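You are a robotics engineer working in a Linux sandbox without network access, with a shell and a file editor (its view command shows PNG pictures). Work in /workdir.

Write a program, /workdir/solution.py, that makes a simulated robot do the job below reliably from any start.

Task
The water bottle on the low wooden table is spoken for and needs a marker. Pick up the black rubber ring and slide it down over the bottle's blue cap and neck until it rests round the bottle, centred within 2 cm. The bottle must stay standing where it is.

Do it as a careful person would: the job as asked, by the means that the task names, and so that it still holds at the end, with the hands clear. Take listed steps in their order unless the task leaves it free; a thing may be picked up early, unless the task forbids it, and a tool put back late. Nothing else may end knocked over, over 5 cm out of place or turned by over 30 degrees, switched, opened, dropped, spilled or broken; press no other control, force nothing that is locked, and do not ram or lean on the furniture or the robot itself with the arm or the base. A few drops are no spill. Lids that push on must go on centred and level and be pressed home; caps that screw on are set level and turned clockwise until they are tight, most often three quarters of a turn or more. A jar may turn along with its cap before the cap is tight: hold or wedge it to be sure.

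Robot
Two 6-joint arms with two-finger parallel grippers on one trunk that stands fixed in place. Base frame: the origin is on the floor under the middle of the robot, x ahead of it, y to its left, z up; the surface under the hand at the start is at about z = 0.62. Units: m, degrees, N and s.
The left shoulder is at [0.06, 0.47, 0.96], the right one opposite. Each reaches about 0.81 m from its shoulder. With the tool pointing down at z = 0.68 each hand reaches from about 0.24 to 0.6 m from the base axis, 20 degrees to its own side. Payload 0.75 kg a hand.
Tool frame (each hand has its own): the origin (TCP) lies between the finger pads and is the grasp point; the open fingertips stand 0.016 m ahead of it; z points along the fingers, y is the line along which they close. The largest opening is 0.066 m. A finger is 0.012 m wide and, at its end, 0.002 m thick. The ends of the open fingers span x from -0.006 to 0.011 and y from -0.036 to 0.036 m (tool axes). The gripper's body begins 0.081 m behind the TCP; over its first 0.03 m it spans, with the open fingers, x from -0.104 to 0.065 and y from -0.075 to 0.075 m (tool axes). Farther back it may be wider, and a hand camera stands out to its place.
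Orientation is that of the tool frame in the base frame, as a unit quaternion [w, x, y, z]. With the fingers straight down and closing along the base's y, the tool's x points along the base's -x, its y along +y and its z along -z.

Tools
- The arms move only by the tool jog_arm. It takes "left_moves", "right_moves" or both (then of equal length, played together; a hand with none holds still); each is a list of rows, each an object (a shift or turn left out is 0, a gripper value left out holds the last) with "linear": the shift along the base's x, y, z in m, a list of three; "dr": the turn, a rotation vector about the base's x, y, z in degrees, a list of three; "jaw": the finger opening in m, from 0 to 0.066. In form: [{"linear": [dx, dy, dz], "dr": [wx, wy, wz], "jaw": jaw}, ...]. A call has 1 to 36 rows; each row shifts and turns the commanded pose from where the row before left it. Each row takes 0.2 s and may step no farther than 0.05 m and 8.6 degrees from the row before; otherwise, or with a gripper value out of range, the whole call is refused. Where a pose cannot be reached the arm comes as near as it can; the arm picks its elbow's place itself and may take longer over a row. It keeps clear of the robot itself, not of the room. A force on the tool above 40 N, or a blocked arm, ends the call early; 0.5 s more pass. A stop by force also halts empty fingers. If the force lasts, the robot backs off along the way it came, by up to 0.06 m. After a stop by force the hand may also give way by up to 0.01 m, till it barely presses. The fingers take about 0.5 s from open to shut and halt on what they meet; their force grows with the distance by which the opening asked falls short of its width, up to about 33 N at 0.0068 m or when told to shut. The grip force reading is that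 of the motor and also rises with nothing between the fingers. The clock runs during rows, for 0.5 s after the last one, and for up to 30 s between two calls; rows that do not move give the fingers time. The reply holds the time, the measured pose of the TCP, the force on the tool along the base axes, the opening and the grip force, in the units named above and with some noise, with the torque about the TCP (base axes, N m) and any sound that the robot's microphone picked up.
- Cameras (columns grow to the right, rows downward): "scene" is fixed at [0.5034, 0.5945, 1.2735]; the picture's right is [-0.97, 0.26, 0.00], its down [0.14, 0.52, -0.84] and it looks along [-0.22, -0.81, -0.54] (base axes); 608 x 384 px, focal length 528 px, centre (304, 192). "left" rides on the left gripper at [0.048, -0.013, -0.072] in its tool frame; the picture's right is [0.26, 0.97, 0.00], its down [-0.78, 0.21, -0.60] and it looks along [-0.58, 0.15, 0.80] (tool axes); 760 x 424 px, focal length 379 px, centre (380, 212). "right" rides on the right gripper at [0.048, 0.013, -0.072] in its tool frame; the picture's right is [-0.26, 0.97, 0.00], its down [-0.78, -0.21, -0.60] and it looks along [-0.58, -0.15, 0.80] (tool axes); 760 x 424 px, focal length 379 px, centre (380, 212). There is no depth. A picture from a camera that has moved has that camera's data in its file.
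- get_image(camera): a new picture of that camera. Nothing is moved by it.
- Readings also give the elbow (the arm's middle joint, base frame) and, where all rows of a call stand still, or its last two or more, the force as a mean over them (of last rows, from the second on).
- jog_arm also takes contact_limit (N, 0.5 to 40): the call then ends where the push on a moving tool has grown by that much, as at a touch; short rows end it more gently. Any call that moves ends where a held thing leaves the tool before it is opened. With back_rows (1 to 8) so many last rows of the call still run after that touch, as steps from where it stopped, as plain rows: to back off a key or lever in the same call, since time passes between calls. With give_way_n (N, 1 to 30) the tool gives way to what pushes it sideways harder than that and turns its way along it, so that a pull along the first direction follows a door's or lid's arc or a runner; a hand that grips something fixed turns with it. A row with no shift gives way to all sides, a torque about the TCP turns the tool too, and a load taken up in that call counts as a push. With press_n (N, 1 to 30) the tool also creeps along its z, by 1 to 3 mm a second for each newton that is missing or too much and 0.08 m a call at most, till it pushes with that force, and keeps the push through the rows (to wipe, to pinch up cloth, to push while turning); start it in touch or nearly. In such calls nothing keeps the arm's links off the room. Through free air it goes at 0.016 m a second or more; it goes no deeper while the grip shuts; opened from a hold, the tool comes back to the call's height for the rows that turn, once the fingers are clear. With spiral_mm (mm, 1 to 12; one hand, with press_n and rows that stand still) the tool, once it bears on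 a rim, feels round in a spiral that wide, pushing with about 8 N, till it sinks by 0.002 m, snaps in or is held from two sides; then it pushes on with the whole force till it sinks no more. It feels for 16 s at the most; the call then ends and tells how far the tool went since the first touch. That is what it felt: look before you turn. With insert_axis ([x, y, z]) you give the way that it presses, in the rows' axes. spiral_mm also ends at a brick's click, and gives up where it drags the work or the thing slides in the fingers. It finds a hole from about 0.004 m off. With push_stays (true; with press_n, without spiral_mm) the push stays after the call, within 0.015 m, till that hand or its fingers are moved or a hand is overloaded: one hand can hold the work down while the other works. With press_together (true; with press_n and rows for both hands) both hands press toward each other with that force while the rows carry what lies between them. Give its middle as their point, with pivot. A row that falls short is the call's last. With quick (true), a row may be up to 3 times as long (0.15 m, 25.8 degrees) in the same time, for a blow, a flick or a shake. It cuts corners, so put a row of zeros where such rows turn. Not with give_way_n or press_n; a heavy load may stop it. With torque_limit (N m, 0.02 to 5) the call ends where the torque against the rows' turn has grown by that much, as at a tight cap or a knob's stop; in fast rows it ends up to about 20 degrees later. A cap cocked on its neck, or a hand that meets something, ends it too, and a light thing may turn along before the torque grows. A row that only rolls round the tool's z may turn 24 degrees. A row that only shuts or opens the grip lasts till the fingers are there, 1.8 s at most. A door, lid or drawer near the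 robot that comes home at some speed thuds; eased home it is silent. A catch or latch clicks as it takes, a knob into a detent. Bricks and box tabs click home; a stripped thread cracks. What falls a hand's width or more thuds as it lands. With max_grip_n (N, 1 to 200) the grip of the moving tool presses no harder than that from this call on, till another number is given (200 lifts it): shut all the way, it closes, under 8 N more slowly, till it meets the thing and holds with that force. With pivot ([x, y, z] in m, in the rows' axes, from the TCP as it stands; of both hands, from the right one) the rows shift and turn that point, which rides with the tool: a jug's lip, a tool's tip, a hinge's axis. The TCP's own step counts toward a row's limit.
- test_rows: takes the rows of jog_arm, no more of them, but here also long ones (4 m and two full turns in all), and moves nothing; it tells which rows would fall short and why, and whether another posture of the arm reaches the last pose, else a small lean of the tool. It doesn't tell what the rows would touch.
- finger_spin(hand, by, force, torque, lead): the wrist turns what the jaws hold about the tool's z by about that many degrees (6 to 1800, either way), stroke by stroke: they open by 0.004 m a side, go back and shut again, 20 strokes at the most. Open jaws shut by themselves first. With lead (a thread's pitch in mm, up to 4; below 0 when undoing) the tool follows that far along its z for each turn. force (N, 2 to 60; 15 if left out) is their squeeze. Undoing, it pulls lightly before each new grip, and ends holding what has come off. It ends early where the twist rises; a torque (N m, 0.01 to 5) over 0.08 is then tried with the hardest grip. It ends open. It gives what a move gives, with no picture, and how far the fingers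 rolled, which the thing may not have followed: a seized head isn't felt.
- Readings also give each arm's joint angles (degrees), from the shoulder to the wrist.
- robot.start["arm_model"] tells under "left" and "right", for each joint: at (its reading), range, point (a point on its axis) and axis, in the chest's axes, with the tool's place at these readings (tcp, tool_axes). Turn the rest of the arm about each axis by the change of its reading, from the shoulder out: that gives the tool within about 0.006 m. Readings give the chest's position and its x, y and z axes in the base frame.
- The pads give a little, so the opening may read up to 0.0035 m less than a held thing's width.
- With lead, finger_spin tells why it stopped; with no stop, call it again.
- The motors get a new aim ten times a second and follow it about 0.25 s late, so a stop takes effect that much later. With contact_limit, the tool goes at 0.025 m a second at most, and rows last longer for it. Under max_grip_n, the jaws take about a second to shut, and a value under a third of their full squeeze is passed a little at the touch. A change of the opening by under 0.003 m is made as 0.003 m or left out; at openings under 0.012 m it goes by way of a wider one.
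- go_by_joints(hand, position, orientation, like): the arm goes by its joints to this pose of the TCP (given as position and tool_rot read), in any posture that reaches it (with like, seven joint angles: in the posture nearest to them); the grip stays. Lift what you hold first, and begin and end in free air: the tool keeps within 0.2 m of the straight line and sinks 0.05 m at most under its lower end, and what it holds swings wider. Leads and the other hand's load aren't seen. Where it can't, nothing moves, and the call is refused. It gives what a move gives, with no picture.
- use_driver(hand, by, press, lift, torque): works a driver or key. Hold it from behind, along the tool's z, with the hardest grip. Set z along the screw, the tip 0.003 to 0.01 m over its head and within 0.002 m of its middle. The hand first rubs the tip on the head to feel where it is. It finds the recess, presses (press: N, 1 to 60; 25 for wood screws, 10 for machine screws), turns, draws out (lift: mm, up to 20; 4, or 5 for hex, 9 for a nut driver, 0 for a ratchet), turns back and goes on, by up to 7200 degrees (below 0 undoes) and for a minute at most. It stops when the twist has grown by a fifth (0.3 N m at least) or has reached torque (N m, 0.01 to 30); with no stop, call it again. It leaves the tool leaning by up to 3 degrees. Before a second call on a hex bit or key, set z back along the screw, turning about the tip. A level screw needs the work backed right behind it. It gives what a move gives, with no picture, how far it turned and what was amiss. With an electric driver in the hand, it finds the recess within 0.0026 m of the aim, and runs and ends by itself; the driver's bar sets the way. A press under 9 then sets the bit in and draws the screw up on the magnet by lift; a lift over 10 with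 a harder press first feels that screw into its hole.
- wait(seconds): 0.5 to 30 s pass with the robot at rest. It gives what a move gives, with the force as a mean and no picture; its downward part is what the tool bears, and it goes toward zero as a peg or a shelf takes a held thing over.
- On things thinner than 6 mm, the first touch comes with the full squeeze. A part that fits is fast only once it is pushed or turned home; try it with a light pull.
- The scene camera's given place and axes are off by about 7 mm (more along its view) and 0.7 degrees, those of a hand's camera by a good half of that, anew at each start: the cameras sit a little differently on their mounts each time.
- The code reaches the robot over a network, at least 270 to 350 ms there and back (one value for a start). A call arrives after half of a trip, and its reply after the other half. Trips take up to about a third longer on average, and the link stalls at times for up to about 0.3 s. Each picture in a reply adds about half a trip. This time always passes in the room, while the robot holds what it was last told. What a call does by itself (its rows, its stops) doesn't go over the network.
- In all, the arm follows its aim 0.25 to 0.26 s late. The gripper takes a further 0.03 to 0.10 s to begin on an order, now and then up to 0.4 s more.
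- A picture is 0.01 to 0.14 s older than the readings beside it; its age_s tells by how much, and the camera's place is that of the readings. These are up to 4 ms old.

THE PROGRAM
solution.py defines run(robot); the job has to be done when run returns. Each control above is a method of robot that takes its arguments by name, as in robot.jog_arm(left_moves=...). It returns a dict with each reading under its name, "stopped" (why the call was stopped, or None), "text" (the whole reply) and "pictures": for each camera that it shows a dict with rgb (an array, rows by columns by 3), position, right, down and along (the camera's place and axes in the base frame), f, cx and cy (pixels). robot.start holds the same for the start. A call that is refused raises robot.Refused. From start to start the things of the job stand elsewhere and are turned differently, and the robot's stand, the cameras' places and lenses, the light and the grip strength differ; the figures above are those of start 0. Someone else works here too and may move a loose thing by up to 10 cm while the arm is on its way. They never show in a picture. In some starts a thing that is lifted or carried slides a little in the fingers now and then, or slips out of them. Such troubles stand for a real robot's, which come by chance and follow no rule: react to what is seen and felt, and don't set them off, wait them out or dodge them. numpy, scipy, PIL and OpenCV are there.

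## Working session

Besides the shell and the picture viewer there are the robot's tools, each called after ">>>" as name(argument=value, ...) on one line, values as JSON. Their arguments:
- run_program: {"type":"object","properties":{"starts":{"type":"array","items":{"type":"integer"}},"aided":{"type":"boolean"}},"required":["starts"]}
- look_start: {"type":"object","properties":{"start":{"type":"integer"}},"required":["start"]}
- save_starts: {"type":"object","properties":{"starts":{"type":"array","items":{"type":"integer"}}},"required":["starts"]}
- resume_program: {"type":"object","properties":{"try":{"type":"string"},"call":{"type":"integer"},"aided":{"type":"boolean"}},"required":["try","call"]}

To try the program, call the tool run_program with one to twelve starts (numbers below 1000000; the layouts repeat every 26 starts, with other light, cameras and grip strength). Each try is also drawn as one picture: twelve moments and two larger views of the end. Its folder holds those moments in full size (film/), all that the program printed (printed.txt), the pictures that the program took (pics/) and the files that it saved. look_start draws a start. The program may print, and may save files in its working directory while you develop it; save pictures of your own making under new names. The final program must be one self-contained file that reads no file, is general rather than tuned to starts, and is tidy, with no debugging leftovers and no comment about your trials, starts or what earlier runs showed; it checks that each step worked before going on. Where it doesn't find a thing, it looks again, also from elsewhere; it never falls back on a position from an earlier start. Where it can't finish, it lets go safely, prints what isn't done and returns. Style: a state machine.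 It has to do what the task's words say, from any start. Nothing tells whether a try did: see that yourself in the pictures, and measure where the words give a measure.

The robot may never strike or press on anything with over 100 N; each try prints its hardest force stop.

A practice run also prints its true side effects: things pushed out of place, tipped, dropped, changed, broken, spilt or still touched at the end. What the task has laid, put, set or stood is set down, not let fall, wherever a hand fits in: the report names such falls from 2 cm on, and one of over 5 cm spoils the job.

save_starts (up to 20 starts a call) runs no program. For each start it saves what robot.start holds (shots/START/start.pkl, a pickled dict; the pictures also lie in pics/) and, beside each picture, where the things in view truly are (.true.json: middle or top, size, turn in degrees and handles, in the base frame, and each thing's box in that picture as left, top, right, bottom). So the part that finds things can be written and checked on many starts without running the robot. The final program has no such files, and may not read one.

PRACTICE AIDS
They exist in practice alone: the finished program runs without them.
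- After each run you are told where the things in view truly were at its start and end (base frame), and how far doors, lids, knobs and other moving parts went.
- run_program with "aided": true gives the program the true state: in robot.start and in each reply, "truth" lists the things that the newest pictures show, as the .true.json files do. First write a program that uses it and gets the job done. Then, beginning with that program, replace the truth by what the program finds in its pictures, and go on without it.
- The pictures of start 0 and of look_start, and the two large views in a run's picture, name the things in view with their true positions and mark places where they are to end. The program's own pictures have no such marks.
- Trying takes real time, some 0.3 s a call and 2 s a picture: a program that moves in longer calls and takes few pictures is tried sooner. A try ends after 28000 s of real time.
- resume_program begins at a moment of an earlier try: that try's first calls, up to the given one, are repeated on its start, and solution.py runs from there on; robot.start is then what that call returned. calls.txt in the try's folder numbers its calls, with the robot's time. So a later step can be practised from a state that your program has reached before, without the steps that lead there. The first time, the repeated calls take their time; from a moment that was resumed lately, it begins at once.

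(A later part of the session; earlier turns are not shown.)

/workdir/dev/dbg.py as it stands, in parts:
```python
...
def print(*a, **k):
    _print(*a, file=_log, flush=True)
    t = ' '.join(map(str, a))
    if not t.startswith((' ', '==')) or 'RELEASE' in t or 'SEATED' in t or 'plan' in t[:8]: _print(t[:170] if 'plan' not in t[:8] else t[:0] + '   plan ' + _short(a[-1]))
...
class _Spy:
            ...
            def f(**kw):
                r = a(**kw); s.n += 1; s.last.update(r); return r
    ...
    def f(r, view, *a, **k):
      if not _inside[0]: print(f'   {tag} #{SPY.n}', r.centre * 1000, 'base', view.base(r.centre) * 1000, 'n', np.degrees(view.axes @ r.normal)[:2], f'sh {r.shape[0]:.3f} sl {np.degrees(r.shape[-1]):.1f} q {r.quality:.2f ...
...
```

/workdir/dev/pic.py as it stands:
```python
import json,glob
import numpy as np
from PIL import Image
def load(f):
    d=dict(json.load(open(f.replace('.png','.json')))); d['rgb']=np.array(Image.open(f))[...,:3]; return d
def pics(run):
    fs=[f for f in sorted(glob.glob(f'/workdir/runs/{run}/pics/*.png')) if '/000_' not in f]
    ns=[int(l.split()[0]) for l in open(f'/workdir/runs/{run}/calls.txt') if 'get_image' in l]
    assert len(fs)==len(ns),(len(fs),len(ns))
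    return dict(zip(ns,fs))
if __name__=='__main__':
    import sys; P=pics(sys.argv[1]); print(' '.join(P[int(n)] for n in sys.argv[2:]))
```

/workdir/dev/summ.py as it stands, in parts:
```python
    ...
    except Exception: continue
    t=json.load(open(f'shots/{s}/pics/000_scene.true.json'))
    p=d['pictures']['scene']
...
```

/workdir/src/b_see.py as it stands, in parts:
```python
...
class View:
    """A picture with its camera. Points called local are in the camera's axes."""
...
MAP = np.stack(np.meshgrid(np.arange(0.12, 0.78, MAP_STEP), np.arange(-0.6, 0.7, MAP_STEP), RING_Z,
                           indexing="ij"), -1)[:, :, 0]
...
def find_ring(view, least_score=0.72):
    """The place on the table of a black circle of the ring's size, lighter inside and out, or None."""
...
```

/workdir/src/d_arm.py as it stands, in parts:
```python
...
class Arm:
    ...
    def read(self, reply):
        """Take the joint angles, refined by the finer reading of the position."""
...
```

```bash
cd /workdir && cat src/c_plan.py src/d_arm.py; cat dev/build.sh; cat dev/dbg.py
```

```text
# ------------------------------------------------------------------ kinematics and planning

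class Linkage:
    """An arm's kinematics. Joints: pan, shoulder, elbow (0 is straight), roll, pitch, twist."""

    FLANGE = np.array([[0.0, 0.0, 1.0], [0.0, 1.0, 0.0], [-1.0, 0.0, 0.0]])
    READINGS = [0, 1, 3, 4, 5, 6]
    LEAST_BEND = 18.0
    LEAST_MARGINS = np.array([3.0, 2.5, 8.0, 5.0, 3.0, 5.0])
    WANTED_MARGINS = np.array([12.0, 6.0, 30.0, 15.0, 12.0, 15.0])

    def __init__(self, start, side):
        model = start["arm_model"][side]
        points = np.array(model["point"])
        shoulder, elbow, wrist = points[1], points[3], points[5]
        self.shoulder = shoulder + start["chest position"]
        self.upper = np.linalg.norm(elbow - shoulder)
        self.fore = np.linalg.norm(wrist - elbow)
        self.hand = np.linalg.norm(model["tcp"] - wrist)
        self.outward = 1 if side == "left" else -1
        self.signs = np.array([-1, 1, 1, -1, 1, -1]) if side == "left" else np.ones(6)
        self.sag = np.eye(3)  # from the hand as read to the true hand, for an arm that points ahead
        now = self.joints(model["tcp"] + np.array(start["chest position"]), np.transpose(model["tool_axes"]))
        crank = now[1] - model["at"][1]
        self.zero = np.array([0, crank, -crank, 0, 0, 0])
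        limits = np.array(model["range"])[self.READINGS] + self.zero[:, None]
        self.low = np.maximum(limits[:, 0] + 0.1, [-120, -60, self.LEAST_BEND, -120, 11, -170])
        self.high = np.minimum(limits[:, 1] - 0.1, [120, 120, 150, 120, 122, 170])

    def from_readings(self, angles):
        return np.array(angles)[self.READINGS] * self.signs + self.zero

    def bearing(self, point):
        """The heading from the shoulder to a point."""
        return np.degrees(np.arctan2(point[..., 1] - self.shoulder[1], point[..., 0] - self.shoulder[0]))

    def sag_at(self, tcp):
        """The rotation from the hand as read to the true hand."""
        bearing = self.bearing(tcp)
        return turn("z", bearing) @ self.sag @ turn("z", -bearing)

    def pose_as_read(self, q):
        forearm = turn("z", q[0]) @ turn("y", q[1] + q[2] - 90)
        axes = forearm @ turn("x", q[3]) @ turn("y", q[4]) @ turn("x", q[5]) @ self.FLANGE
        return self.elbow(q) + self.fore * forearm[:, 0] + self.hand * axes[:, 2], axes

    def pose(self, q):
        """Position and true axes of the tool."""
        tcp, axes = self.pose_as_read(q)
        return tcp, self.sag_at(tcp) @ axes

    def elbow(self, q):
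        pan, lean = np.radians(q[..., 0]), np.radians(q[..., 1])
        way = np.stack([np.cos(pan) * np.sin(lean), np.sin(pan) * np.sin(lean), np.cos(lean)], -1)
        return self.shoulder + self.upper * way

    def joints(self, tcp, axes):
        """Joint angles for one or many tool poses. Toward a pose that is out of reach, the arm points."""
        axes = np.swapaxes(self.sag_at(tcp), -1, -2) @ axes
        x, y, z = np.moveaxis(tcp - self.hand * axes[..., 2] - self.shoulder, -1, 0)
        cosine = (x * x + y * y + z * z - self.upper ** 2 - self.fore ** 2) / (2 * self.upper * self.fore)
        bend = np.arccos(np.clip(cosine, -1, np.cos(np.radians(self.LEAST_BEND))))
        lean = np.arctan2(np.hypot(x, y), z) - np.arctan2(
            self.fore * np.sin(bend), self.upper + self.fore * np.cos(bend))
        pan, lean, bend = np.degrees([np.arctan2(y, x), lean, bend])
        m = turn("y", 90 - lean - bend) @ turn("z", -pan) @ axes @ self.FLANGE.T
        wrist = np.degrees([np.arctan2(m[..., 1, 0], -m[..., 2, 0]), np.arccos(np.clip(m[..., 0, 0], -1, 1)),
                            np.arctan2(m[..., 0, 1], m[..., 0, 2])])
        return np.stack([pan, lean, bend, *wrist], -1)

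    def ease(self, q):
        """1 or more where all joints are well within their ranges, 0 where one of them only just is."""
        margins = np.minimum(q - self.low, self.high - q)
        return ((margins - self.LEAST_MARGINS) / (self.WANTED_MARGINS - self.LEAST_MARGINS)).min(-1)

    def reaches(self, tips, axes):
        """A little more lenient than the planner, so that a plan is not dropped for a trifle."""
        return self.ease(self.joints(tips - axes @ TIP, axes)) > -0.15


# Balls that cover the left hand (tool x, y, z, radius), the forearm (share of its length, radius)
# and the bottle (depth under the cap's rim, radius).
HAND_BALLS = np.array(
    [(0.055, -0.015, -0.080, 0.015), (-0.080, 0, -0.108, 0.034), (-0.045, 0, -0.120, 0.025),
     (0, 0, -0.085, 0.033), (0, 0, -0.120, 0.038), (0, 0, -0.160, 0.043), (0, 0, -0.200, 0.040)]
    + [(x, side * y, z, r) for side in (-1, 1) for x, y, z, r in
       [(0, 0.030, -0.005, 0.016), (0.014, 0.045, -0.045, 0.020), (-0.014, 0.045, -0.045, 0.020),
        (0, 0.032, -0.085, 0.030), (0.008, 0.062, -0.085, 0.022), (-0.008, 0.062, -0.085, 0.022)]])
FOREARM_BALLS = np.array([(0.12, 0.036), (0.25, 0.036), (0.38, 0.036), (0.52, 0.030), (0.68, 0.026)])
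BOTTLE_BALLS = np.array([(0.010, 0.018), (0.030, 0.018), (0.050, 0.021), (0.070, 0.026), (0.090, 0.030),
                         (0.115, 0.031), (0.140, 0.031), (0.165, 0.031), (0.190, 0.031), (0.215, 0.031)])
PLATE_FRONT, PLATE_Z = 0.18, (0.78, 0.84)  # the robot's mounting plate

TILTS = np.arange(-40.0, 41.0, 2.5)
SWINGS = np.arange(-150.0, 151.0, 15.0)  # headings of the tool, counted from the arm's bearing
STANDOFFS = np.array([0.0, 0.05, 0.10])  # how far from the bottle the way down begins
RELAY_COST = 4.5
IMPOSSIBLE = 1000.0

Approach = namedtuple("Approach", "cost yaw tilt top")
Plan = namedtuple("Plan", "cost side pick spot put")


def pose_margins(linkage, tips, axes, cap):
    """For many poses: the joints' ease and the arm's distances from the bottle and from the plate."""
    tcp = tips - axes @ TIP
    q = linkage.joints(tcp, axes)
    wrist = (tcp - linkage.hand * axes[..., 2])[..., None, :]
    hand = tcp[..., None, :] + (HAND_BALLS[:, :3] * [1, linkage.outward, 1]) @ np.swapaxes(axes, -1, -2)
    balls = np.concatenate([hand, wrist + FOREARM_BALLS[:, :1] * (linkage.elbow(q)[..., None, :] - wrist)], -2)
    radii = np.r_[HAND_BALLS[:, 3], FOREARM_BALLS[:, 1]]
    x, y, z = np.moveaxis(balls, -1, 0)
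    aside = (x - cap[0]) ** 2 + (y - cap[1]) ** 2
    bottle = np.min([np.sqrt(aside + (z - CAP_Z + depth) ** 2) - r for depth, r in BOTTLE_BALLS], 0)
    plate = np.hypot(np.maximum(x - PLATE_FRONT, 0), z - np.clip(z, *PLATE_Z))
    return linkage.ease(q), (bottle - radii).min(-1), (plate - radii).min(-1)


def shortfall(value, least, wanted):
    """A cost that is 0 from the wanted value on, 1 at the least value and forbidding below that."""
    return np.clip((wanted - value) / (wanted - least), 0, None) ** 2 + IMPOSSIBLE * (value < least)


def table_approaches(linkage, spot, cap, swings=SWINGS, tilts=TILTS):
    """For each tilt, the best way down to a spot on the table."""
    yaws = linkage.bearing(spot) + swings
    axes = attitude(*np.meshgrid(yaws, tilts))[:, :, None, None]
    hover = spot + axes @ HOVER
    top = hover + STANDOFFS[:, None, None] * unit((spot - cap) * LEVEL)
    top[..., 2] = TRAVEL_Z
    low = spot + np.array([[0.0], [0.5]]) * (hover - spot)
    high = hover + np.linspace(0, 1, 6)[:, None] * (top - hover)
    joint, bottle, plate = (np.minimum(a.min(-1), b.min(-1)) for a, b in zip(
        pose_margins(linkage, low, axes, cap), pose_margins(linkage, high, axes, cap)))
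    cost = (3 * shortfall(joint, 0.0, 1.0) + 14 * shortfall(bottle, 0.0, 0.05) + 3 * shortfall(plate, 0.02, 0.05)
            + (tilts[:, None, None] / 25) ** 2 + (tilts[:, None, None] / 32) ** 8
            + (swings[:, None] / 100) ** 2 + 4 * STANDOFFS)
    best = [np.unravel_index(c.argmin(), c.shape) for c in cost]
    return [Approach(cost[i, j, k], yaws[j], tilts[i], top[i, j, k, 0]) for i, (j, k) in enumerate(best)]


def cap_approaches(linkage, cap, tilts=TILTS):
    """For each tilt, the best heading with which to come down on the cap."""
    yaws = linkage.bearing(cap) + SWINGS
    axes = attitude(*np.meshgrid(yaws, tilts))[:, :, None]
    ends = cap + axes @ HOVER * np.array([[1.0], [0.0], [0.0]]) + axes[..., 0] * np.array([[0.0], [0.02], [-0.01]])
    ends[..., 2] = TRAVEL_Z, CAP_Z, CAP_Z
    joint, _, plate = (m.min(-1) for m in pose_margins(linkage, ends, axes, cap))
    cost = (5 * shortfall(joint, 0.0, 1.0) + 3 * shortfall(plate, 0.02, 0.05)
            + (np.maximum(tilts, 0)[:, None] / 12) ** 2 + (SWINGS / 100) ** 2)
    return [Approach(cost[i, j], yaws[j], tilts[i], ends[i, j, 0]) for i, j in enumerate(cost.argmin(1))]


def best_pair(picks, puts):
    """The ring stays level only if it is put down with the tilt that it was picked up with."""
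    return min(((a.cost + b.cost, a, b) for a, b in zip(picks, puts)), key=lambda option: option[0])


def make_plan(linkages, ring, cap, free_spots):
    """The easiest next move: to the cap, or first to a free spot from which the cap is easier. Or None.

    Its cost is counted from that of the easiest pick, which no plan can avoid.
    """
    picks = {side: table_approaches(linkage, ring, cap) for side, linkage in linkages.items()}
    puts = {side: cap_approaches(linkage, cap) for side, linkage in linkages.items()}
    plans = []
    for side in linkages:
        cost, pick, put = best_pair(picks[side], puts[side])
        plans.append(Plan(cost, side, pick, None, put))
    easiest_pick = min(pick.cost for side in linkages for pick in picks[side])
    if min(plan.cost for plan in plans) > easiest_pick + RELAY_COST:
        for spot in sorted(free_spots, key=lambda spot: np.linalg.norm(spot - ring))[::1 + len(free_spots) // 60]:
            ways = {side: table_approaches(linkage, spot, cap, SWINGS[8:13:2]) for side, linkage in linkages.items()}
            onward = min(best_pair(ways[side], puts[side])[0] for side in linkages)
            for side in linkages:
                cost, pick, put = best_pair(picks[side], ways[side])
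                cost += onward - min(put.cost / 2, 1) + RELAY_COST + np.linalg.norm(spot - ring)
                plans.append(Plan(cost, side, pick, spot, put))
    plan = min(plans, key=lambda plan: plan.cost)
    return plan._replace(cost=plan.cost - easiest_pick) if plan.cost < IMPOSSIBLE else None


# ------------------------------------------------------------------ moving an arm

class Setback(Exception):
    """A step did not work; the job goes back and tries again."""


class Arm:
    """An arm with its hand camera.

    Friction lets each joint stick anywhere within a band around its aim. So a joint that is to turn
    is aimed past the edge of that band, and one that is to rest is aimed at its middle.
    """

    BANDS = np.array([0.15, 1.05, 0.25, 0.15, 0.2, 0.05])  # half their widths
    LEAST_TURNS = np.array([0.025, 0.03, 0.06, 0.15, 0.15, 0.3])
    STILL = {"linear": [0.0, 0.0, 0.0]}

    def __init__(self, robot, side):
        self.robot, self.side = robot, side
        self.linkage = Linkage(robot.start, side)
        self.read(robot.start)
        self.aim, self.way = self.q, np.zeros(6)
        self.jaw = self.opening  # as last asked for
        view = View(robot.start["pictures"][side])
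        self.camera = self.in_tool(view.origin)
        self.tips, self.tips_quality = TIP, 0.0  # tool axes, as the hand camera sees them
        self.learn_tips(view)

    def read(self, reply):
        """Take the joint angles, refined by the finer reading of the position."""
        q = self.linkage.from_readings(reply[self.side + "_joint angles"])
        slopes = self.slopes(q, np.zeros(3))
        miss = reply[self.side + "_position"] - self.linkage.pose(q)[0]
        self.q = q + slopes.T @ np.linalg.solve(slopes @ slopes.T + 1e-6 * np.eye(3), miss)
        self.opening, self.squeeze = reply[self.side + "_opening"], reply[self.side + "_grasp_force"]
        self.push = reply[self.side + "_ft_force"][2]  # upward on the tool, with the joints' friction

    def slopes(self, q, point):
        """How far a point of the tool moves for a degree of each joint."""
        places = [tcp + axes @ point for tcp, axes in map(self.linkage.pose, q + 0.01 * np.eye(7, 6))]
        return (np.array(places[:6]) - places[6]).T / 0.01

    @property
    def axes(self):
        return self.linkage.pose(self.q)[1]

    def place(self, point):
        """Where a point that is given in the tool's axes is."""
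        tcp, axes = self.linkage.pose(self.q)
        return tcp + axes @ point

    def in_tool(self, place):
        tcp, axes = self.linkage.pose(self.q)
        return (place - tcp) @ axes

    def look(self):
        view = View(self.robot.get_image(camera=self.side)["pictures"][self.side])
        tcp = self.linkage.pose(self.q)[0]
        view.turn_about(tcp, self.linkage.sag_at(tcp))
        return view

    def learn_tips(self, view):
        """Measure the open fingertips, and keep the result if no picture has shown them more clearly."""
        tips = locate_fingertips(view, self.place(TIP), self.axes, self.opening)
        if tips.quality > self.tips_quality:
            self.tips, self.tips_quality = self.in_tool(view.base(tips.centre)), tips.quality

    def learn_sag(self, view, upright):
        """Correct the hand's attitude, and the view, by a direction in the picture that is truly upright."""
        tcp = self.linkage.pose(self.q)[0]
        if angle_between(view.axes @ upright, UP) < 10:
            change, bearing = align(view.axes @ upright, UP), self.linkage.bearing(tcp)
            self.linkage.sag = turn("z", -bearing) @ change @ turn("z", bearing) @ self.linkage.sag
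            view.turn_about(tcp, change)

    def jog(self, rows):
        for first in range(0, len(rows), 36):
            reply = self.robot.jog_arm(**{self.side + "_moves": rows[first:first + 36]})
            self.read(reply)
            if reply["stopped"]:
                self.aim, self.way = self.q, np.zeros(6)
                raise Setback(f"the {self.side} arm was stopped: {reply['stopped']}")

    def set_jaw(self, opening):
        self.jaw = opening
        self.jog([{"jaw": opening}] + [self.STILL] * 4)

    def follow(self, path, row_length):
        """Lead the joints along a list of angles, allowing for how far their load now holds them off."""
        load = self.aim - self.way * self.BANDS - self.q
        goal, rows, self.way = self.q, [], np.zeros(6)
        for q in np.clip(path, self.linkage.low, self.linkage.high):
            turns = np.abs(q - goal) > self.LEAST_TURNS
            self.way, goal = np.where(turns, np.sign(q - goal), self.way), np.where(turns, q, goal)
            aim = np.clip(goal + load + self.way * self.BANDS, self.linkage.low, self.linkage.high)
            (tcp, axes), (next_tcp, next_axes) = map(self.linkage.pose_as_read, (self.aim, aim))
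            shift, twist = next_tcp - tcp, rotation_vector(axes, next_axes)
            parts = 1 + int(max(np.linalg.norm(shift) / row_length, np.linalg.norm(twist) / 8))
            rows += [{"linear": (shift / parts).tolist(), "dr": (twist / parts).tolist()}] * parts
            self.aim = aim
        self.jog(rows + [self.STILL])
        if np.linalg.norm(self.linkage.pose(goal)[0] - self.linkage.pose(self.q)[0]) > 0.04:
            self.aim, self.way = self.q, np.zeros(6)
            raise Setback(f"the {self.side} arm fell short")

    def move(self, point, goal, axes, step=0.03):
        """Take a point of the tool to a goal in a straight line, while the tool turns to the given axes."""
        start, start_axes = self.place(point), self.axes
        end = self.linkage.joints(goal - axes @ point, axes)
        swing = (end[0] - end[5]) - (self.q[0] - self.q[5])
        rest = rotation_vector(turn("z", swing) @ start_axes, axes)
        count = 2 + int(1.5 * max(np.linalg.norm(goal - start) / step, (abs(swing) + np.linalg.norm(rest)) / 7))
        shares = 0.5 - 0.5 * np.cos(np.linspace(0, np.pi, count + 1)[1:, None])
        all_axes = (Rotation.from_rotvec(shares * rest, degrees=True).as_matrix()
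                    @ turn("z", shares[:, 0] * swing) @ start_axes)
        self.follow(self.linkage.joints(start + shares * (goal - start) - all_axes @ point, all_axes), 1.2 * step)

    def nudge(self, point, goal, gain=0.7, slack=0.0):
        """A short move with the wrist at rest. The shoulder sets the height; it won't turn back for a trifle.

        Nor does it turn if the point is too high by less than the slack.
        """
        slopes, miss = self.slopes(self.q, point)[:, :3], goal - self.place(point)
        turns = gain * np.linalg.solve(slopes, miss)
        rise = miss[2] - slopes[2, 2] * turns[2]
        turns[1] = 0 if -slack < rise < 0.003 else rise / slopes[2, 1]
        self.follow([self.q + np.r_[turns, 0, 0, 0]], 0.008)

    def step(self, point, goal, axes):
        """Move or nudge, as the distance asks."""
        if np.linalg.norm(goal - self.place(point)) > 0.011:
            self.move(point, goal, axes, step=0.015)
        else:
            self.nudge(point, goal)

    def shoulder_line(self, point):
        """The way that the shoulder alone raises a point of the tool, for each unit of height."""
        slope = self.slopes(self.q, point)[:, 1]
        return slope / slope[2]

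    def bend(self):
        """A nearly straight arm reads its shoulder's friction as a large force, so bend it by the elbow alone."""
        room = (TRAVEL_Z - 0.01 - self.place(TIP)[2]) / self.slopes(self.q, TIP)[2, 2]
        angle = min(30 - self.q[2], room)
        if angle > 2:
            self.follow(self.q + np.outer([0.5, 0.75, 1.0], [0, 0, angle, 0, 0, 0]), 0.015)

    def park(self):
        """Stand high up at the arm's own side, out of the other arm's way and of the scene camera's view."""
        goal = np.array([0.33, 0.84 * self.linkage.outward, 0.97])
        if np.linalg.norm(self.place(TIP) - goal) > 0.03:
            self.move(TIP, goal, attitude(self.linkage.bearing(goal), 0), step=0.04)
#!/bin/sh
cd /workdir
cat src/a_base.py src/b_see.py src/c_plan.py src/d_arm.py src/e_job.py > solution.py
[ -n "$1" ] && cat dev/dbg.py >> solution.py
[ "$1" = fault ] && cat dev/fault.py >> solution.py
python3 -c "import solution" && rm -rf __pycache__ log.txt


# ---- development wrapper
np.set_printoptions(precision=2, suppress=True, linewidth=220)
_log = open('log.txt', 'w'); _print = print
def print(*a, **k):
    _print(*a, file=_log, flush=True)
    t = ' '.join(map(str, a))
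    if not t.startswith((' ', '==')) or 'RELEASE' in t or 'SEATED' in t or 'plan' in t[:8]: _print(t[:170] if 'plan' not in t[:8] else t[:0] + '   plan ' + _short(a[-1]))
def _short(p): return 'None' if p is None else f'{p.side} c{p.cost:.1f} yaw {p.pick.yaw:.0f} tilt {p.pick.tilt} spot {p.spot}'
class _Spy:
    def __init__(s, r): s._r = r; s.last = dict(r.start); s.n = 0
    def __getattr__(s, k):
        a = getattr(s._r, k)
        if k in ('jog_arm', 'get_image', 'wait'):
            def f(**kw):
                r = a(**kw); s.n += 1; s.last.update(r); return r
            return f
        return a
def _tr():
    o = ''
    for t in SPY.last.get('truth', []):
        if 'ring' in t['name']: o += f" ring{t['centre']} t{t['tilt']}"
        if 'bottle' in t['name']: o += f" bot{t['centre'][:2]} t{t['tilt']}"
    return o
def _wrap(cls, name, after=None, before=None):
    f = getattr(cls, name) if cls else globals()[name]
    def g(*a, **k):
        if before: before(*a, **k)
        r = f(*a, **k)
        if after: after(r, *a, **k)
        return r
    g.__name__ = name
    setattr(cls, name, g) if cls else globals().__setitem__(name, g)
for _n in 'get_ready survey search choose approach close_in grip lift set_down carry lower release verify withdraw recover give_up choose_spot seat_ring sight centre lift_off'.split():
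    if hasattr(Job, _n): _wrap(Job, _n, before=lambda *a, _n=_n, **k: print(f'== {_n} #{SPY.n} t={SPY.last["clock"]}', _tr()))
def _fol(r, s, path, *a):
    q = path[-1]; e = s.linkage.pose(s.q)[0] - s.linkage.pose(q)[0]
    print(f'   mv #{SPY.n} {s.side[0]} n{len(path)} to', s.place(TIP) * 1000, 'err', e * 1000, 'dq', s.q - q, 'load', s.aim - s.q - s.way * s.BANDS, 'F', SPY.last[s.side + '_ft_force'], f'e{s.linkage.ease(s.q):.2f} sq {s.squeeze} op {s.opening*1000:.1f}')
_wrap(Arm, 'follow', _fol)
def _fit(tag):
    def f(r, view, *a, **k):
      if not _inside[0]: print(f'   {tag} #{SPY.n}', r.centre * 1000, 'base', view.base(r.centre) * 1000, 'n', np.degrees(view.axes @ r.normal)[:2], f'sh {r.shape[0]:.3f} sl {np.degrees(r.shape[-1]):.1f} q {r.quality:.2f}', _tr())
    return f
_wrap(None, 'fit_ring', _fit('ring')); _wrap(None, 'locate_fingertips', _fit('tips'))
_lc, _fc, _inside = locate_cap, fit_cap, [False]
def locate_cap(view, *a, **k):
    _inside[0] = True; r = _lc(view, *a, **k); _inside[0] = False; _fit('CAP')(r, view); return r
def fit_cap(view, *a, **k):
    r = _fc(view, *a, **k)
    if not _inside[0]: _fit('cap')(r, view)
    return r
_wrap(None, 'make_plan', lambda r, L, ring, cap, *a, **k: print('   plan', ring * 1000, cap * 1000, r))
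_wrap(Arm, 'learn_sag', lambda r, s, *a: print('      sag', Rotation.from_matrix(s.linkage.sag).as_rotvec(degrees=True)))
_wrap(Arm, 'set_jaw', lambda r, s, *o: print('   jaw', o, s.opening, SPY.last[s.side + '_grasp_force'], _tr()))
def _sr(r, view, seat, *a): print('   SEATED', (view.base(r.centre) - seat) * 1000, 'in tool', (view.base(r.centre) - seat) @ JOB.arm.axes * 1000, 'normal', np.degrees(view.axes @ r.normal @ attitude(JOB.plan.put.yaw, 0))[:2], f'q {r.quality:.2f}', _tr())
_ls = locate_seated_ring
def locate_seated_ring(*a):
    _inside[0] = True; r = _ls(*a); _inside[0] = False; _sr(r, *a); return r
_wrap(Job, 'sight', lambda r, s: print('   sighted', s.seat * 1000))
def _st(s, point, goal, *a, **k): print('   step', (goal - s.place(point)) * 1000)
_wrap(Arm, 'step', before=_st)
_wrap(Job, 'approach', lambda r, s: print('   offset', s.offset * 1000))
_wrap(Job, 'release', before=lambda s: print('   RELEASE miss', (s.arm.place(s.held_at) - s.seat) * 1000, 'lift_offs', s.lift_offs, 'q', s.arm.q))
import pickle
def _save(s):
    d = {k: v for k, v in vars(s).items() if k not in ('robot', 'arms', 'arm', 'lookouts')}
    d['plan'] = [tuple(x) if isinstance(x, tuple) else x for x in s.plan]; d['held'] = tuple(s.held)
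    d['_arm'] = {k: v for k, v in vars(s.arm).items() if k not in ('robot', 'linkage')}; d['_link'] = vars(s.arm.linkage)
    pickle.dump(d, open(f'state_{SPY.n}.pkl', 'wb'))
_wrap(Job, 'release', before=lambda s: s.held is not None and _save(s))
def restore(robot, blob):
    global SPY, JOB
    SPY = _Spy(robot); d = pickle.loads(blob); JOB = j = Job.__new__(Job)
    j.arm = a = Arm.__new__(Arm); vars(a).update(d.pop('_arm')); a.linkage = Linkage.__new__(Linkage); vars(a.linkage).update(d.pop('_link'))
    vars(j).update(d); j.robot = a.robot = SPY; j.arms = {a.side: a}; j.held = Fit(*j.held)
    j.plan = Plan(*[Approach(*x) if isinstance(x, tuple) else x for x in j.plan]); SPY.last.setdefault('clock', 0)
    return j
def run(robot):
    global SPY, JOB
    SPY = _Spy(robot)
    JOB = Job(SPY); JOB.run()
    print('end', SPY.n, SPY.last['clock'], _tr())
```

```bash
cd /workdir && cat dev/twash2.py; cat dev/twash.txt | head -50; cat dev/rel.py; cat dev/v3.txt; cat dev/states.txt; ls shots | wc -l; ls runs | tail -10
```

```text
import sys,glob,json,re,os; sys.path[:0]=['/workdir/dev']
import numpy as np
from pic import load,pics
src=''.join(open(f'/workdir/src/{n}.py').read() for n in 'a_base b_see'.split())
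src=src.replace("    best = np.unravel_index(score.argmax(), score.shape)\n","    global SC, TOP; SC, TOP = score, top\n    best = np.unravel_index(score.argmax(), score.shape)\n")
src=re.sub(r"-0\.3, [\d.]+\)","-0.3, CLIP)",src)
exec(src)
exec(open('/workdir/dev/fault.py').read().split('\n')[2])
np.set_printoptions(precision=2,suppress=True)
def feats(a):
    global CLIP
    f,ring=a; v=View(load(f)); out=[]
    for CLIP in (0.9,1.2,1.5):
        find_ring(v); d=np.linalg.norm(MAP[...,:2]-ring,axis=-1)
        o=np.where(d>0.045,SC,-1); b=np.unravel_index(o.argmax(),o.shape)
        out+=[SC[d<0.045].max(),o.max()]
    return out+list(MAP[b][:2])
if __name__=='__main__':
    from multiprocessing import Pool
    fs=[(f,_RINGS[int(f.split('/')[3])%26]) for f in sorted(glob.glob('/workdir/shots/*/pics/*scene.png'))]
    for d in sorted(glob.glob('/workdir/runs/04[178]_*')+glob.glob('/workdir/runs/058_*')):
        r=_RINGS[int(d.split('start')[1])%26]; fs.append((d+'/pics/000_scene.png',r))
    hs=[]
    for d in sorted(glob.glob('/workdir/runs/0[45]*/log.txt')):
        run=d.split('/')[3]; L=open(d).read()
        try: P=pics(run)
        except Exception: continue
        for m in re.finditer(r'== search [^\n]*\n(?:   [^\n]*\n)*== choose #(\d+) [^\n]*ring\[([-\d.]+), ([-\d.]+), 0\.62',L):
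            if int(m[1]) in P: hs.append((P[int(m[1])],[float(m[2]),float(m[3])]))
    for name,F in (('scene',fs),('hand',hs)):
        R=np.array(Pool(6).map(feats,F)); print(name,len(F))
        for k,c in enumerate((0.9,1.2,1.5)):
            print(' clip',c,'ring low',np.sort(R[:,2*k])[:16],'\n          other high',np.sort(R[:,2*k+1])[-10:])
        for i in np.argsort(R[:,4])[:12]: print('   low',F[i][0][9:],R[i])
        for i in np.argsort(-R[:,5])[:6]: print('   high',F[i][0][9:],R[i])
0 0.9 [ 0.35 -0.  ] w[ 9. -1. -5.] rel[ 0.05 -0.01 -0.06] | 0.47 [ 0.32 -0.59] w[ 6.  2. -5.] rel[ 0.04  0.01 -0.04]
1 0.9 [ 0.36 -0.05] w[20. 10.  0.] rel[0.11 0.07 0.  ] | 0.43 [ 0.13 -0.5 ] w[10.  8.  4.] rel[0.09 0.07 0.04]
10 0.9 [ 0.43 -0.12] w[25. 13.  1.] rel[0.14 0.09 0.01] | 0.53 [ 0.54 -0.19] w[ 9. 25. 40.] rel[0.06 0.16 0.33]
1000 0.9 [0.4  0.09] w[29. 13. -0.] rel[ 0.15  0.08 -0.  ] | 0.49 [0.57 0.07] w[ 7. 19. 31.] rel[0.08 0.18 0.26]
1001 0.9 [ 0.46 -0.17] w[22.  8. -3.] rel[ 0.12  0.06 -0.03]
1002 0.9 [ 0.29 -0.03] w[18.  9. -2.] rel[ 0.13  0.08 -0.03] | 0.41 [0.47 0.18] w[69. 64. 59.] rel[0.38 0.41 0.45]
1003 0.9 [ 0.48 -0.05] w[34. 18. -0.] rel[ 0.16  0.1  -0.  ]
1004 0.9 [ 0.41 -0.19] w[25. 13.  1.] rel[0.14 0.09 0.02]
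1005 0.9 [ 0.4  -0.14] w[22.  7. -4.] rel[ 0.12  0.05 -0.04] | 0.75 [ 0.5  -0.25] w[75. 31.  2.] rel[0.36 0.18 0.02]
1006 0.9 [0.38 0.02] w[21.  8. -1.] rel[ 0.11  0.06 -0.01] | 0.62 [0.53 0.21] w[34. 34. 39.] rel[0.19 0.21 0.27]
1007 0.9 [ 0.44 -0.02] w[14.  7. -3.] rel[ 0.08  0.05 -0.03] | 0.44 [0.17 0.21] w[11. 26. 39.] rel[0.1  0.26 0.51]
1008 0.9 [0.32 0.01] w[38. 16. -2.] rel[ 0.21  0.11 -0.02]
1009 0.9 [ 0.39 -0.03] w[21.  9.  1.] rel[0.12 0.07 0.02] | 0.45 [ 0.42 -0.11] w[73. 68. 76.] rel[0.33 0.35 0.42]
1010 0.9 [0.39 0.04] w[32. 18.  6.] rel[0.17 0.12 0.07]
1011 0.9 [0.36 0.07] w[ 3. -7. -9.] rel[ 0.02 -0.04 -0.1 ] | 0.55 [0.27 0.34] w[33. 37. 42.] rel[0.17 0.21 0.28]
1012 0.9 [ 0.36 -0.07] w[10.  2. -2.] rel[ 0.06  0.02 -0.03] | 0.54 [0.36 0.42] w[22. 23. 30.] rel[0.14 0.14 0.19]
1013 0.9 [ 0.57 -0.14] w[50. 26.  2.] rel[0.22 0.14 0.01] | 0.42 [ 0.46 -0.24] w[134.  72.  29.] rel[0.59 0.36 0.2 ]
1014 0.9 [0.36 0.01] w[24. 11. -2.] rel[ 0.13  0.08 -0.02]
1015 0.9 [ 0.36 -0.05] w[21.  9. -0.] rel[ 0.14  0.08 -0.  ] | 0.48 [0.51 0.11] w[50. 47. 53.] rel[0.3  0.32 0.4 ]
1016 0.89 [0.35 0.01] w[43. 26.  6.] rel[0.25 0.18 0.06]
1017 0.9 [ 0.26 -0.23] w[20.  2. -7.] rel[ 0.1   0.02 -0.07] | 0.44 [ 0.22 -0.41] w[19. 15.  6.] rel[0.13 0.11 0.05]
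1018 0.9 [0.32 0.11] w[17. 10.  1.] rel[0.13 0.09 0.01] | 0.45 [ 0.42 -0.06] w[87. 47. 18.] rel[0.57 0.37 0.21]
1019 0.9 [ 0.39 -0.12] w[17.  4. -2.] rel[ 0.09  0.03 -0.02]
1020 0.9 [0.49 0.15] w[23. 10. -0.] rel[ 0.13  0.07 -0.  ] | 0.52 [0.36 0.2 ] w[43. 41. 51.] rel[0.27 0.25 0.32]
1021 0.9 [0.41 0.02] w[40. 21.  3.] rel[0.18 0.12 0.02] | 0.42 [ 0.15 -0.54] w[-1. -0. -0.] rel[-0.05 -0.03 -0.03]
1022 0.9 [ 0.35 -0.07] w[14.  3. -5.] rel[ 0.08  0.02 -0.05]
1023 0.9 [0.35 0.01] w[27. 12.  0.] rel[0.15 0.08 0.  ] | 0.51 [0.36 0.24] w[63. 60. 66.] rel[0.31 0.32 0.4 ]
1024 0.9 [ 0.43 -0.11] w[14.  3. -3.] rel[ 0.08  0.02 -0.03] | 0.57 [0.45 0.14] w[35. 32. 33.] rel[0.19 0.2  0.26]
1025 0.9 [0.35 0.01] w[19.  7. -3.] rel[ 0.11  0.05 -0.04]
1026 0.9 [0.39 0.08] w[35. 18.  2.] rel[0.18 0.11 0.02]
1027 0.9 [ 0.47 -0.15] w[ -1. -10. -11.] rel[-0.   -0.06 -0.09] | 0.77 [ 0.24 -0.22] w[47.  5. -6.] rel[ 0.25  0.03 -0.07]
1028 0.9 [ 0.31 -0.05] w[19. 11.  2.] rel[0.13 0.1  0.02] | 0.43 [0.51 0.11] w[-1. -1. -1.] rel[-0.01 -0.01 -0.01]
1029 0.9 [ 0.51 -0.06] w[41. 23.  3.] rel[0.21 0.13 0.03]
1030 0.9 [ 0.41 -0.16] w[25. 15.  3.] rel[0.15 0.11 0.04] | 0.44 [0.75 0.34] w[-1. -1. -1.] rel[-0.03 -0.02 -0.03]
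1031 0.9 [ 0.42 -0.15] w[26. 18.  8.] rel[0.15 0.12 0.07]
1032 0.9 [0.38 0.01] w[ 9.  1. -2.] rel[ 0.05  0.01 -0.02] | 0.57 [0.55 0.2 ] w[-2. -1. -1.] rel[-0.03 -0.03 -0.02]
1033 0.9 [0.43 0.01] w[26.  8. -5.] rel[ 0.14  0.05 -0.05]
1034 0.9 [0.27 0.  ] w[10.  1. -3.] rel[ 0.05  0.01 -0.03] | 0.49 [0.51 0.1 ] w[69. 59. 47.] rel[0.39 0.42 0.49]
1035 0.9 [ 0.38 -0.02] w[28. 17.  6.] rel[0.15 0.12 0.07] | 0.41 [ 0.42 -0.11] w[100. 101. 106.] rel[0.46 0.49 0.56]
1036 0.57 [0.37 0.03] w[39. 27. 19.] rel[0.24 0.21 0.18]
1037 0.9 [0.37 0.07] w[ -1. -10. -10.] rel[-0.   -0.06 -0.1 ] | 0.59 [0.12 0.01] w[9. 3. 0.] rel[0.05 0.02 0.  ]
1038 0.9 [ 0.39 -0.05] w[12. -5. -9.] rel[ 0.07 -0.04 -0.09]
1039 0.9 [ 0.57 -0.14] w[43. 18. -4.] rel[ 0.19  0.1  -0.03] | 0.6 [ 0.47 -0.24] w[100.  48.  10.] rel[0.43 0.25 0.08]
1040 0.9 [ 0.37 -0.02] w[33. 18.  3.] rel[0.17 0.12 0.04] | 0.44 [ 0.74 -0.16] w[16. 31. 46.] rel[0.1  0.18 0.31]
1041 0.9 [ 0.36 -0.05] w[ 4. -2. -4.] rel[ 0.02 -0.01 -0.04] | 0.68 [ 0.45 -0.29] w[92. 37.  7.] rel[0.45 0.22 0.07]
1042 0.9 [0.33 0.01] w[30. 17.  6.] rel[0.14 0.09 0.05] | 0.57 [ 0.34 -0.14] w[40. 44. 63.] rel[0.19 0.22 0.33]
1043 0.9 [ 0.26 -0.23] w[24. 11.  0.] rel[0.18 0.1  0.  ] | 0.43 [ 0.12 -0.37] w[15. 16. 14.] rel[0.16 0.18 0.16]
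1044 0.9 [0.32 0.09] w[27. 13.  1.] rel[0.16 0.11 0.01]
1045 0.9 [ 0.38 -0.15] w[25.  9.  0.] rel[0.15 0.07 0.  ] | 0.43 [ 0.16 -0.38] w[17. 15.  8.] rel[0.16 0.16 0.09]
1046 0.9 [0.48 0.17] w[ -5. -14. -13.] rel[-0.02 -0.09 -0.12] | 0.6 [ 0.46 -0.11] w[103.  44.   6.] rel[0.47 0.25 0.05]
import sys,glob,base64,subprocess
subprocess.run('sh dev/build.sh dev; rm -f log.txt',shell=True)
blobs={f:base64.b64encode(open(f,'rb').read()).decode() for f in sys.argv[2:]}
open('solution.py','a').write(f'''
import base64
BLOBS={blobs!r}
def run(robot):
    def dist(b):
        d=pickle.loads(base64.b64decode(b)); s=d['_arm']['side']; L=Linkage.__new__(Linkage); vars(L).update(d['_link'])
        return np.linalg.norm(L.pose(d['_arm']['q'])[0]-robot.start[s+'_position'])
    k=min(BLOBS,key=lambda k:dist(BLOBS[k])); j=restore(robot,base64.b64decode(BLOBS[k])); a=j.arm
    def say(t):
        v=a.look(); f=fit_ring(v,last[0],j.closing_line(v),(8,4,2),Stiffness(tilts=2,shape=(1,300),depth=3000)); last[0]=f
        _print(t,f'op {{a.opening*1000:.1f}} sq {{a.squeeze}} hand',(a.place(j.held_at)-seat)@H*1000,'ring',(v.base(f.centre)-seat)@H*1000,f'sh {{f.shape[0]:.3f}} q {{f.quality:.2f}}',_tr()[:32])
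    last=[j.held]; H=attitude(j.plan.put.yaw,0)*[1,1,-1]
    def jaw(mm): a.set_jaw(mm/1000); say('')
    def down(d):
        z=a.place(j.held_at)[2]-d
        for _ in range(4):
            if a.place(j.held_at)[2]>z+0.0005: a.nudge(j.held_at,np.append(seat[:2],z),gain=0)
    def step(): a.set_jaw(max(a.jaw,a.opening)+JAW_STEP)
    seat=j.seat.copy(); j.held=None
'''+''.join('    '+l+'\n' for l in open(sys.argv[1]).read().split('\n'))+'''
    a.set_jaw(JAW_OPEN); a.look(); _print('END',_tr()[:32])
''')
jaw(29.6); jaw(32.7); jaw(50)
runs/058_start2014/state_81.pkl runs/058_start2015/state_64.pkl runs/058_start2016/state_64.pkl runs/058_start2017/state_107.pkl runs/058_start2018/state_116.pkl runs/058_start2019/state_152.pkl runs/058_start2020/state_67.pkl runs/058_start2021/state_78.pkl runs/058_start2022/state_160.pkl runs/058_start2022/state_55.pkl runs/058_start2023/state_44.pkl runs/058_start2026/state_89.pkl runs/058_start2027/state_200.pkl 87
058_start2026
058_start2027
059_start2022
060_start2019
061_start2017
062_start2014
063_start2022
064_start2019
065_start2017
066_start2014
```

```bash
cd /workdir && timeout 550 python3 dev/twash2.py 2>&1 | tail -60
```

```text
multiprocessing.pool.RemoteTraceback: 
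"""
Traceback (most recent call last):
  File "/workdir/dev/twash2.py", line 12, in feats
    f,ring=a; v=View(load(f)); out=[]
                     ~~~~^^^
  File "/workdir/dev/pic.py", line 5, in load
    d=dict(json.load(open(f.replace('.png','.json')))); d['rgb']=np.array(Image.open(f))[...,:3]; return d
                     ~~~~^^^^^^^^^^^^^^^^^^^^^^^^^^^
FileNotFoundError: [Errno 2] No such file or directory: '/workdir/runs/041_start40/pics/000_scene.json'
"""

The above exception was the direct cause of the following exception:

Traceback (most recent call last):
  File "/workdir/dev/twash2.py", line 31, in <module>
    R=np.array(Pool(6).map(feats,F)); print(name,len(F))
               ~~~~~~~~~~~^^^^^^^^^
FileNotFoundError: [Errno 2] No such file or directory: '/workdir/runs/041_start40/pics/000_scene.json'
```

View /workdir/start0/pics/000_scene.png

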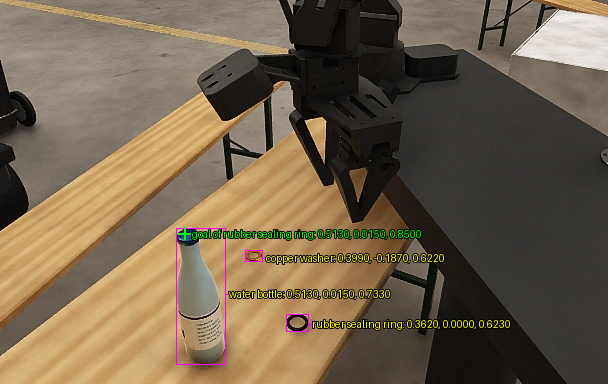

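```bash
cd /workdir && python3 - <<'E'
s=open('dev/twash2.py').read()
s=s.replace("for name,F in (('scene',fs),('hand',hs)):\n","for name,F in (('scene',fs),('hand',hs)):\n        F=[f for f in F if os.path.exists(f[0])]\n        if not F: continue\n")
open('dev/twash2.py','w').write(s)
E
timeout 550 python3 dev/twash2.py 2>&1 | tail -60
```

```text
scene 87
 clip 0.9 ring low [0.57 0.89 0.9  0.9  0.9  0.9  0.9  0.9  0.9  0.9  0.9  0.9  0.9  0.9
 0.9  0.9 ] 
          other high [0.63 0.66 0.67 0.67 0.68 0.68 0.7  0.75 0.77 0.83]
 clip 1.2 ring low [0.71 1.05 1.17 1.18 1.18 1.19 1.19 1.2  1.2  1.2  1.2  1.2  1.2  1.2
 1.2  1.2 ] 
          other high [0.73 0.74 0.74 0.76 0.78 0.78 0.79 0.82 0.96 1.07]
 clip 1.5 ring low [0.8  1.05 1.28 1.31 1.33 1.35 1.35 1.35 1.36 1.38 1.38 1.4  1.41 1.42
 1.43 1.43] 
          other high [0.83 0.83 0.85 0.86 0.87 0.91 0.91 0.92 1.06 1.3 ]
   low shots/1036/pics/000_scene.png [ 0.57  0.36  0.71  0.42  0.8   0.46  0.48 -0.03]
   low shots/1016/pics/000_scene.png [ 0.89  0.29  1.05  0.32  1.05  0.34  0.35 -0.07]
   low shots/1043/pics/000_scene.png [ 0.9   0.43  1.17  0.56  1.28  0.69  0.12 -0.37]
   low shots/1013/pics/000_scene.png [0.9  0.42 1.18 0.46 1.31 0.48 0.26 0.18]
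   low shots/1029/pics/000_scene.png [0.9  0.37 1.18 0.45 1.33 0.53 0.2  0.34]
   low shots/1048/pics/000_scene.png [0.9  0.29 1.19 0.32 1.35 0.33 0.68 0.37]
   low shots/11/pics/000_scene.png [0.9  0.4  1.19 0.53 1.35 0.63 0.65 0.64]
   low shots/1008/pics/000_scene.png [0.9  0.38 1.2  0.42 1.35 0.42 0.48 0.14]
   low shots/1051/pics/000_scene.png [ 0.9   0.22  1.2   0.26  1.36  0.27  0.33 -0.04]
   low shots/3/pics/000_scene.png [ 0.9   0.38  1.2   0.45  1.38  0.51  0.13 -0.55]
   low shots/5/pics/000_scene.png [ 0.9   0.68  1.2   0.68  1.38  0.68  0.51 -0.25]
   low shots/16/pics/000_scene.png [ 0.9   0.53  1.2   0.53  1.4   0.53  0.45 -0.23]
   high shots/1038/pics/000_scene.png [ 0.9   0.83  1.2   1.07  1.5   1.3   0.39 -0.05]
   high shots/1027/pics/000_scene.png [ 0.9   0.77  1.2   0.96  1.5   1.06  0.24 -0.22]
   high shots/23/pics/000_scene.png [ 0.9   0.63  1.2   0.79  1.5   0.92  0.12 -0.38]
   high shots/1006/pics/000_scene.png [0.9  0.62 1.2  0.78 1.5  0.91 0.53 0.21]
   high shots/1052/pics/000_scene.png [0.9  0.67 1.2  0.82 1.48 0.91 0.13 0.27]
   high shots/1047/pics/000_scene.png [ 0.9   0.57  1.2   0.73  1.5   0.87  0.14 -0.02]
```

```bash
cd /workdir && ls shots/1000/pics && cat shots/1000/pics/000_left.true.json | head -40; cat > dev/twash3.py <<'E'
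import sys,glob,json,re,os; sys.path[:0]=['/workdir/dev']
import numpy as np
from pic import load
src=''.join(open(f'/workdir/src/{n}.py').read() for n in 'a_base b_see'.split())
src=src.replace("    best = np.unravel_index(score.argmax(), score.shape)\n","    global SC, TOP; SC, TOP = score, top\n    best = np.unravel_index(score.argmax(), score.shape)\n")
src=re.sub(r"-0\.3, [\d.]+\)","-0.3, CLIP)",src)
exec(src)
np.set_printoptions(precision=2,suppress=True,linewidth=200)
def truth(f):
    t=json.load(open(f.replace('.png','.true.json')))
    t=t if isinstance(t,list) else t.get('things',t)
    for x in t:
        if 'ring' in x['name']: return x['centre'][:2]
def feats(f):
    global CLIP
    v=View(load(f)); ring=truth(f); out=[]
    for CLIP in (0.9,1.2,1.5):
        find_ring(v); d=np.linalg.norm(MAP[...,:2]-(ring or [9,9]),axis=-1)
        o=np.where(d>0.065,SC,-1); b=np.unravel_index(o.argmax(),o.shape)
        out+=[SC[d<0.065].max() if ring else 9,o.max()]
    return out+list(MAP[b][:2])
if __name__=='__main__':
    from multiprocessing import Pool
    for name in ('scene','left','right'):
        F=sorted(glob.glob(f'/workdir/shots/*/pics/*{name}.png'))
        R=np.array(Pool(6).map(feats,F)); print(name,len(F),(R[:,0]<9).sum())
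        for k,c in enumerate((0.9,1.2,1.5)):
            print(' clip',c,'ring low',np.sort(R[:,2*k])[:26],'\n          other high',np.sort(R[:,2*k+1])[-10:])
E
timeout 550 python3 dev/twash3.py 2>&1 | tail -40
```

```text
000_left.json
000_left.png
000_left.true.json
000_right.json
000_right.png
000_right.true.json
000_scene.json
000_scene.png
000_scene.true.json
{"time_s": 0.0, "things": [{"name": "rubber sealing ring", "centre": [0.4, 0.089, 0.623], "size": [0.036, 0.036, 0.005], "yaw": 18.0, "tilt": 0, "foot_top_z": [0.62, 0.625], "box": [149, 0, 175, 7]}, {"name": "water bottle", "centre": [0.324, 0.18, 0.733], "size": [0.06, 0.057, 0.227], "yaw": 28.0, "tilt": 0, "foot_top_z": [0.62, 0.847]}, {"name": "copper washer", "centre": [0.462, -0.2, 0.622], "size": [0.032, 0.032, 0.003], "yaw": 90.0, "tilt": 0, "foot_top_z": [0.62, 0.623]}]}scene 87 87
 clip 0.9 ring low [0.57 0.89 0.9  0.9  0.9  0.9  0.9  0.9  0.9  0.9  0.9  0.9  0.9  0.9  0.9  0.9  0.9  0.9  0.9  0.9  0.9  0.9  0.9  0.9  0.9  0.9 ] 
          other high [0.62 0.63 0.66 0.67 0.67 0.68 0.68 0.7  0.75 0.77]
 clip 1.2 ring low [0.71 1.05 1.17 1.18 1.18 1.19 1.19 1.2  1.2  1.2  1.2  1.2  1.2  1.2  1.2  1.2  1.2  1.2  1.2  1.2  1.2  1.2  1.2  1.2  1.2  1.2 ] 
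          other high [0.72 0.73 0.74 0.74 0.76 0.78 0.78 0.79 0.82 0.96]
 clip 1.5 ring low [0.8  1.05 1.28 1.31 1.33 1.35 1.35 1.35 1.36 1.38 1.38 1.4  1.41 1.42 1.43 1.43 1.44 1.44 1.45 1.46 1.47 1.47 1.47 1.47 1.48 1.48] 
          other high [0.82 0.83 0.83 0.85 0.86 0.87 0.91 0.91 0.92 1.06]
left 87 87
 clip 0.9 ring low [0. 0. 0. 0. 0. 0. 0. 0. 0. 0. 0. 0. 0. 0. 0. 0. 0. 0. 0. 0. 0. 0. 0. 0. 0. 0.] 
          other high [0.48 0.48 0.48 0.49 0.49 0.5  0.51 0.54 0.57 0.59]
 clip 1.2 ring low [0. 0. 0. 0. 0. 0. 0. 0. 0. 0. 0. 0. 0. 0. 0. 0. 0. 0. 0. 0. 0. 0. 0. 0. 0. 0.] 
          other high [0.57 0.58 0.59 0.59 0.6  0.61 0.62 0.64 0.66 0.7 ]
 clip 1.5 ring low [0. 0. 0. 0. 0. 0. 0. 0. 0. 0. 0. 0. 0. 0. 0. 0. 0. 0. 0. 0. 0. 0. 0. 0. 0. 0.] 
          other high [0.65 0.66 0.66 0.68 0.68 0.68 0.7  0.7  0.71 0.76]
right 87 87
 clip 0.9 ring low [0.   0.   0.   0.   0.   0.   0.   0.   0.   0.   0.   0.   0.01 0.01 0.02 0.02 0.02 0.03 0.03 0.09 0.1  0.1  0.11 0.11 0.17 0.21] 
          other high [0.46 0.46 0.49 0.49 0.49 0.51 0.52 0.52 0.55 0.59]
 clip 1.2 ring low [0.   0.   0.   0.   0.   0.   0.   0.   0.   0.   0.   0.   0.01 0.01 0.02 0.02 0.02 0.03 0.03 0.11 0.12 0.12 0.13 0.14 0.21 0.22] 
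          other high [0.55 0.56 0.56 0.56 0.57 0.58 0.62 0.68 0.68 0.73]
 clip 1.5 ring low [0.   0.   0.   0.   0.   0.   0.   0.   0.   0.   0.   0.   0.01 0.01 0.02 0.02 0.02 0.03 0.03 0.12 0.14 0.14 0.14 0.14 0.21 0.25] 
          other high [0.62 0.63 0.64 0.64 0.64 0.65 0.68 0.77 0.84 0.84]
```

```bash
cd /workdir && sed -i "s/if 'ring' in x\['name'\]: return x\['centre'\]\[:2\]/if 'ring' in x['name'] and 'box' in x and x['box'][0]>8 and x['box'][1]>8 and x['box'][2]<752 and x['box'][3]<416: return x['centre'][:2]/; s/for name in ('scene','left','right')/for name in ('left','right')/" dev/twash3.py && timeout 550 python3 dev/twash3.py 2>&1 | grep -v "other high"
```

```text
left 87 14
 clip 0.9 ring low [0.89 0.9  0.9  0.9  0.9  0.9  0.9  0.9  0.9  0.9  0.9  0.9  0.9  0.9  9.   9.   9.   9.   9.   9.   9.   9.   9.   9.   9.   9.  ] 
 clip 1.2 ring low [1.17 1.2  1.2  1.2  1.2  1.2  1.2  1.2  1.2  1.2  1.2  1.2  1.2  1.2  9.   9.   9.   9.   9.   9.   9.   9.   9.   9.   9.   9.  ] 
 clip 1.5 ring low [1.33 1.41 1.46 1.46 1.47 1.48 1.49 1.49 1.49 1.49 1.5  1.5  1.5  1.5  9.   9.   9.   9.   9.   9.   9.   9.   9.   9.   9.   9.  ] 
right 87 43
 clip 0.9 ring low [0.63 0.9  0.9  0.9  0.9  0.9  0.9  0.9  0.9  0.9  0.9  0.9  0.9  0.9  0.9  0.9  0.9  0.9  0.9  0.9  0.9  0.9  0.9  0.9  0.9  0.9 ] 
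 clip 1.2 ring low [0.82 1.07 1.19 1.2  1.2  1.2  1.2  1.2  1.2  1.2  1.2  1.2  1.2  1.2  1.2  1.2  1.2  1.2  1.2  1.2  1.2  1.2  1.2  1.2  1.2  1.2 ] 
 clip 1.5 ring low [1.   1.07 1.3  1.33 1.38 1.4  1.42 1.43 1.44 1.44 1.44 1.44 1.46 1.46 1.47 1.47 1.47 1.47 1.48 1.48 1.48 1.48 1.49 1.49 1.49 1.49] 
```

```bash
cd /workdir && tail -5 solution.py | cut -c1-200; for d in runs/058_*; do echo $d $(grep -h "SEATED" $d/log.txt | sed 's/.*q 0/q 0/' | cut -c1-48); done
```

```text
    seat=j.seat.copy(); j.held=None
    jaw(29.6); jaw(32.7); jaw(50)
    

    a.set_jaw(JAW_OPEN); a.look(); _print('END',_tr()[:32])
runs/058_start2014 q 0.81 ring[0.326, 0.182, 0.848] t14 bot[0.324,
runs/058_start2015 q 0.59 ring[0.333, -0.001, 0.849] t1 bot[0.332,
runs/058_start2016 q 0.93 ring[0.498, 0.1, 0.849] t10 bot[0.496, 0
runs/058_start2017 q 0.62 ring[0.39, 0.293, 0.847] t21 bot[0.393,
runs/058_start2018 q 0.98 ring[0.457, 0.088, 0.849] t1 bot[0.457,
runs/058_start2019 q 0.72 ring[0.503, 0.048, 0.847] t27 bot[0.505,
runs/058_start2020 q 0.87 ring[0.557, 0.183, 0.848] t7 bot[0.557,
runs/058_start2021 q 0.70 ring[0.344, 0.123, 0.849] t3 bot[0.343,
runs/058_start2022 q 0.23 ring[0.54, 0.228, 0.623] t180 bot[0.499, q 0.72 ring[0.502, 0.095, 0.847] t162 bot[0.499
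runs/058_start2023 q 0.86 ring[0.45, -0.1, 0.849] t10 bot[0.448, -
runs/058_start2026 q 0.86 ring[0.413, 0.364, 0.849] t8 bot[0.411,
runs/058_start2027 q 0.70 ring[0.3, 0.153, 0.848] t14 bot[0.301, 0
```

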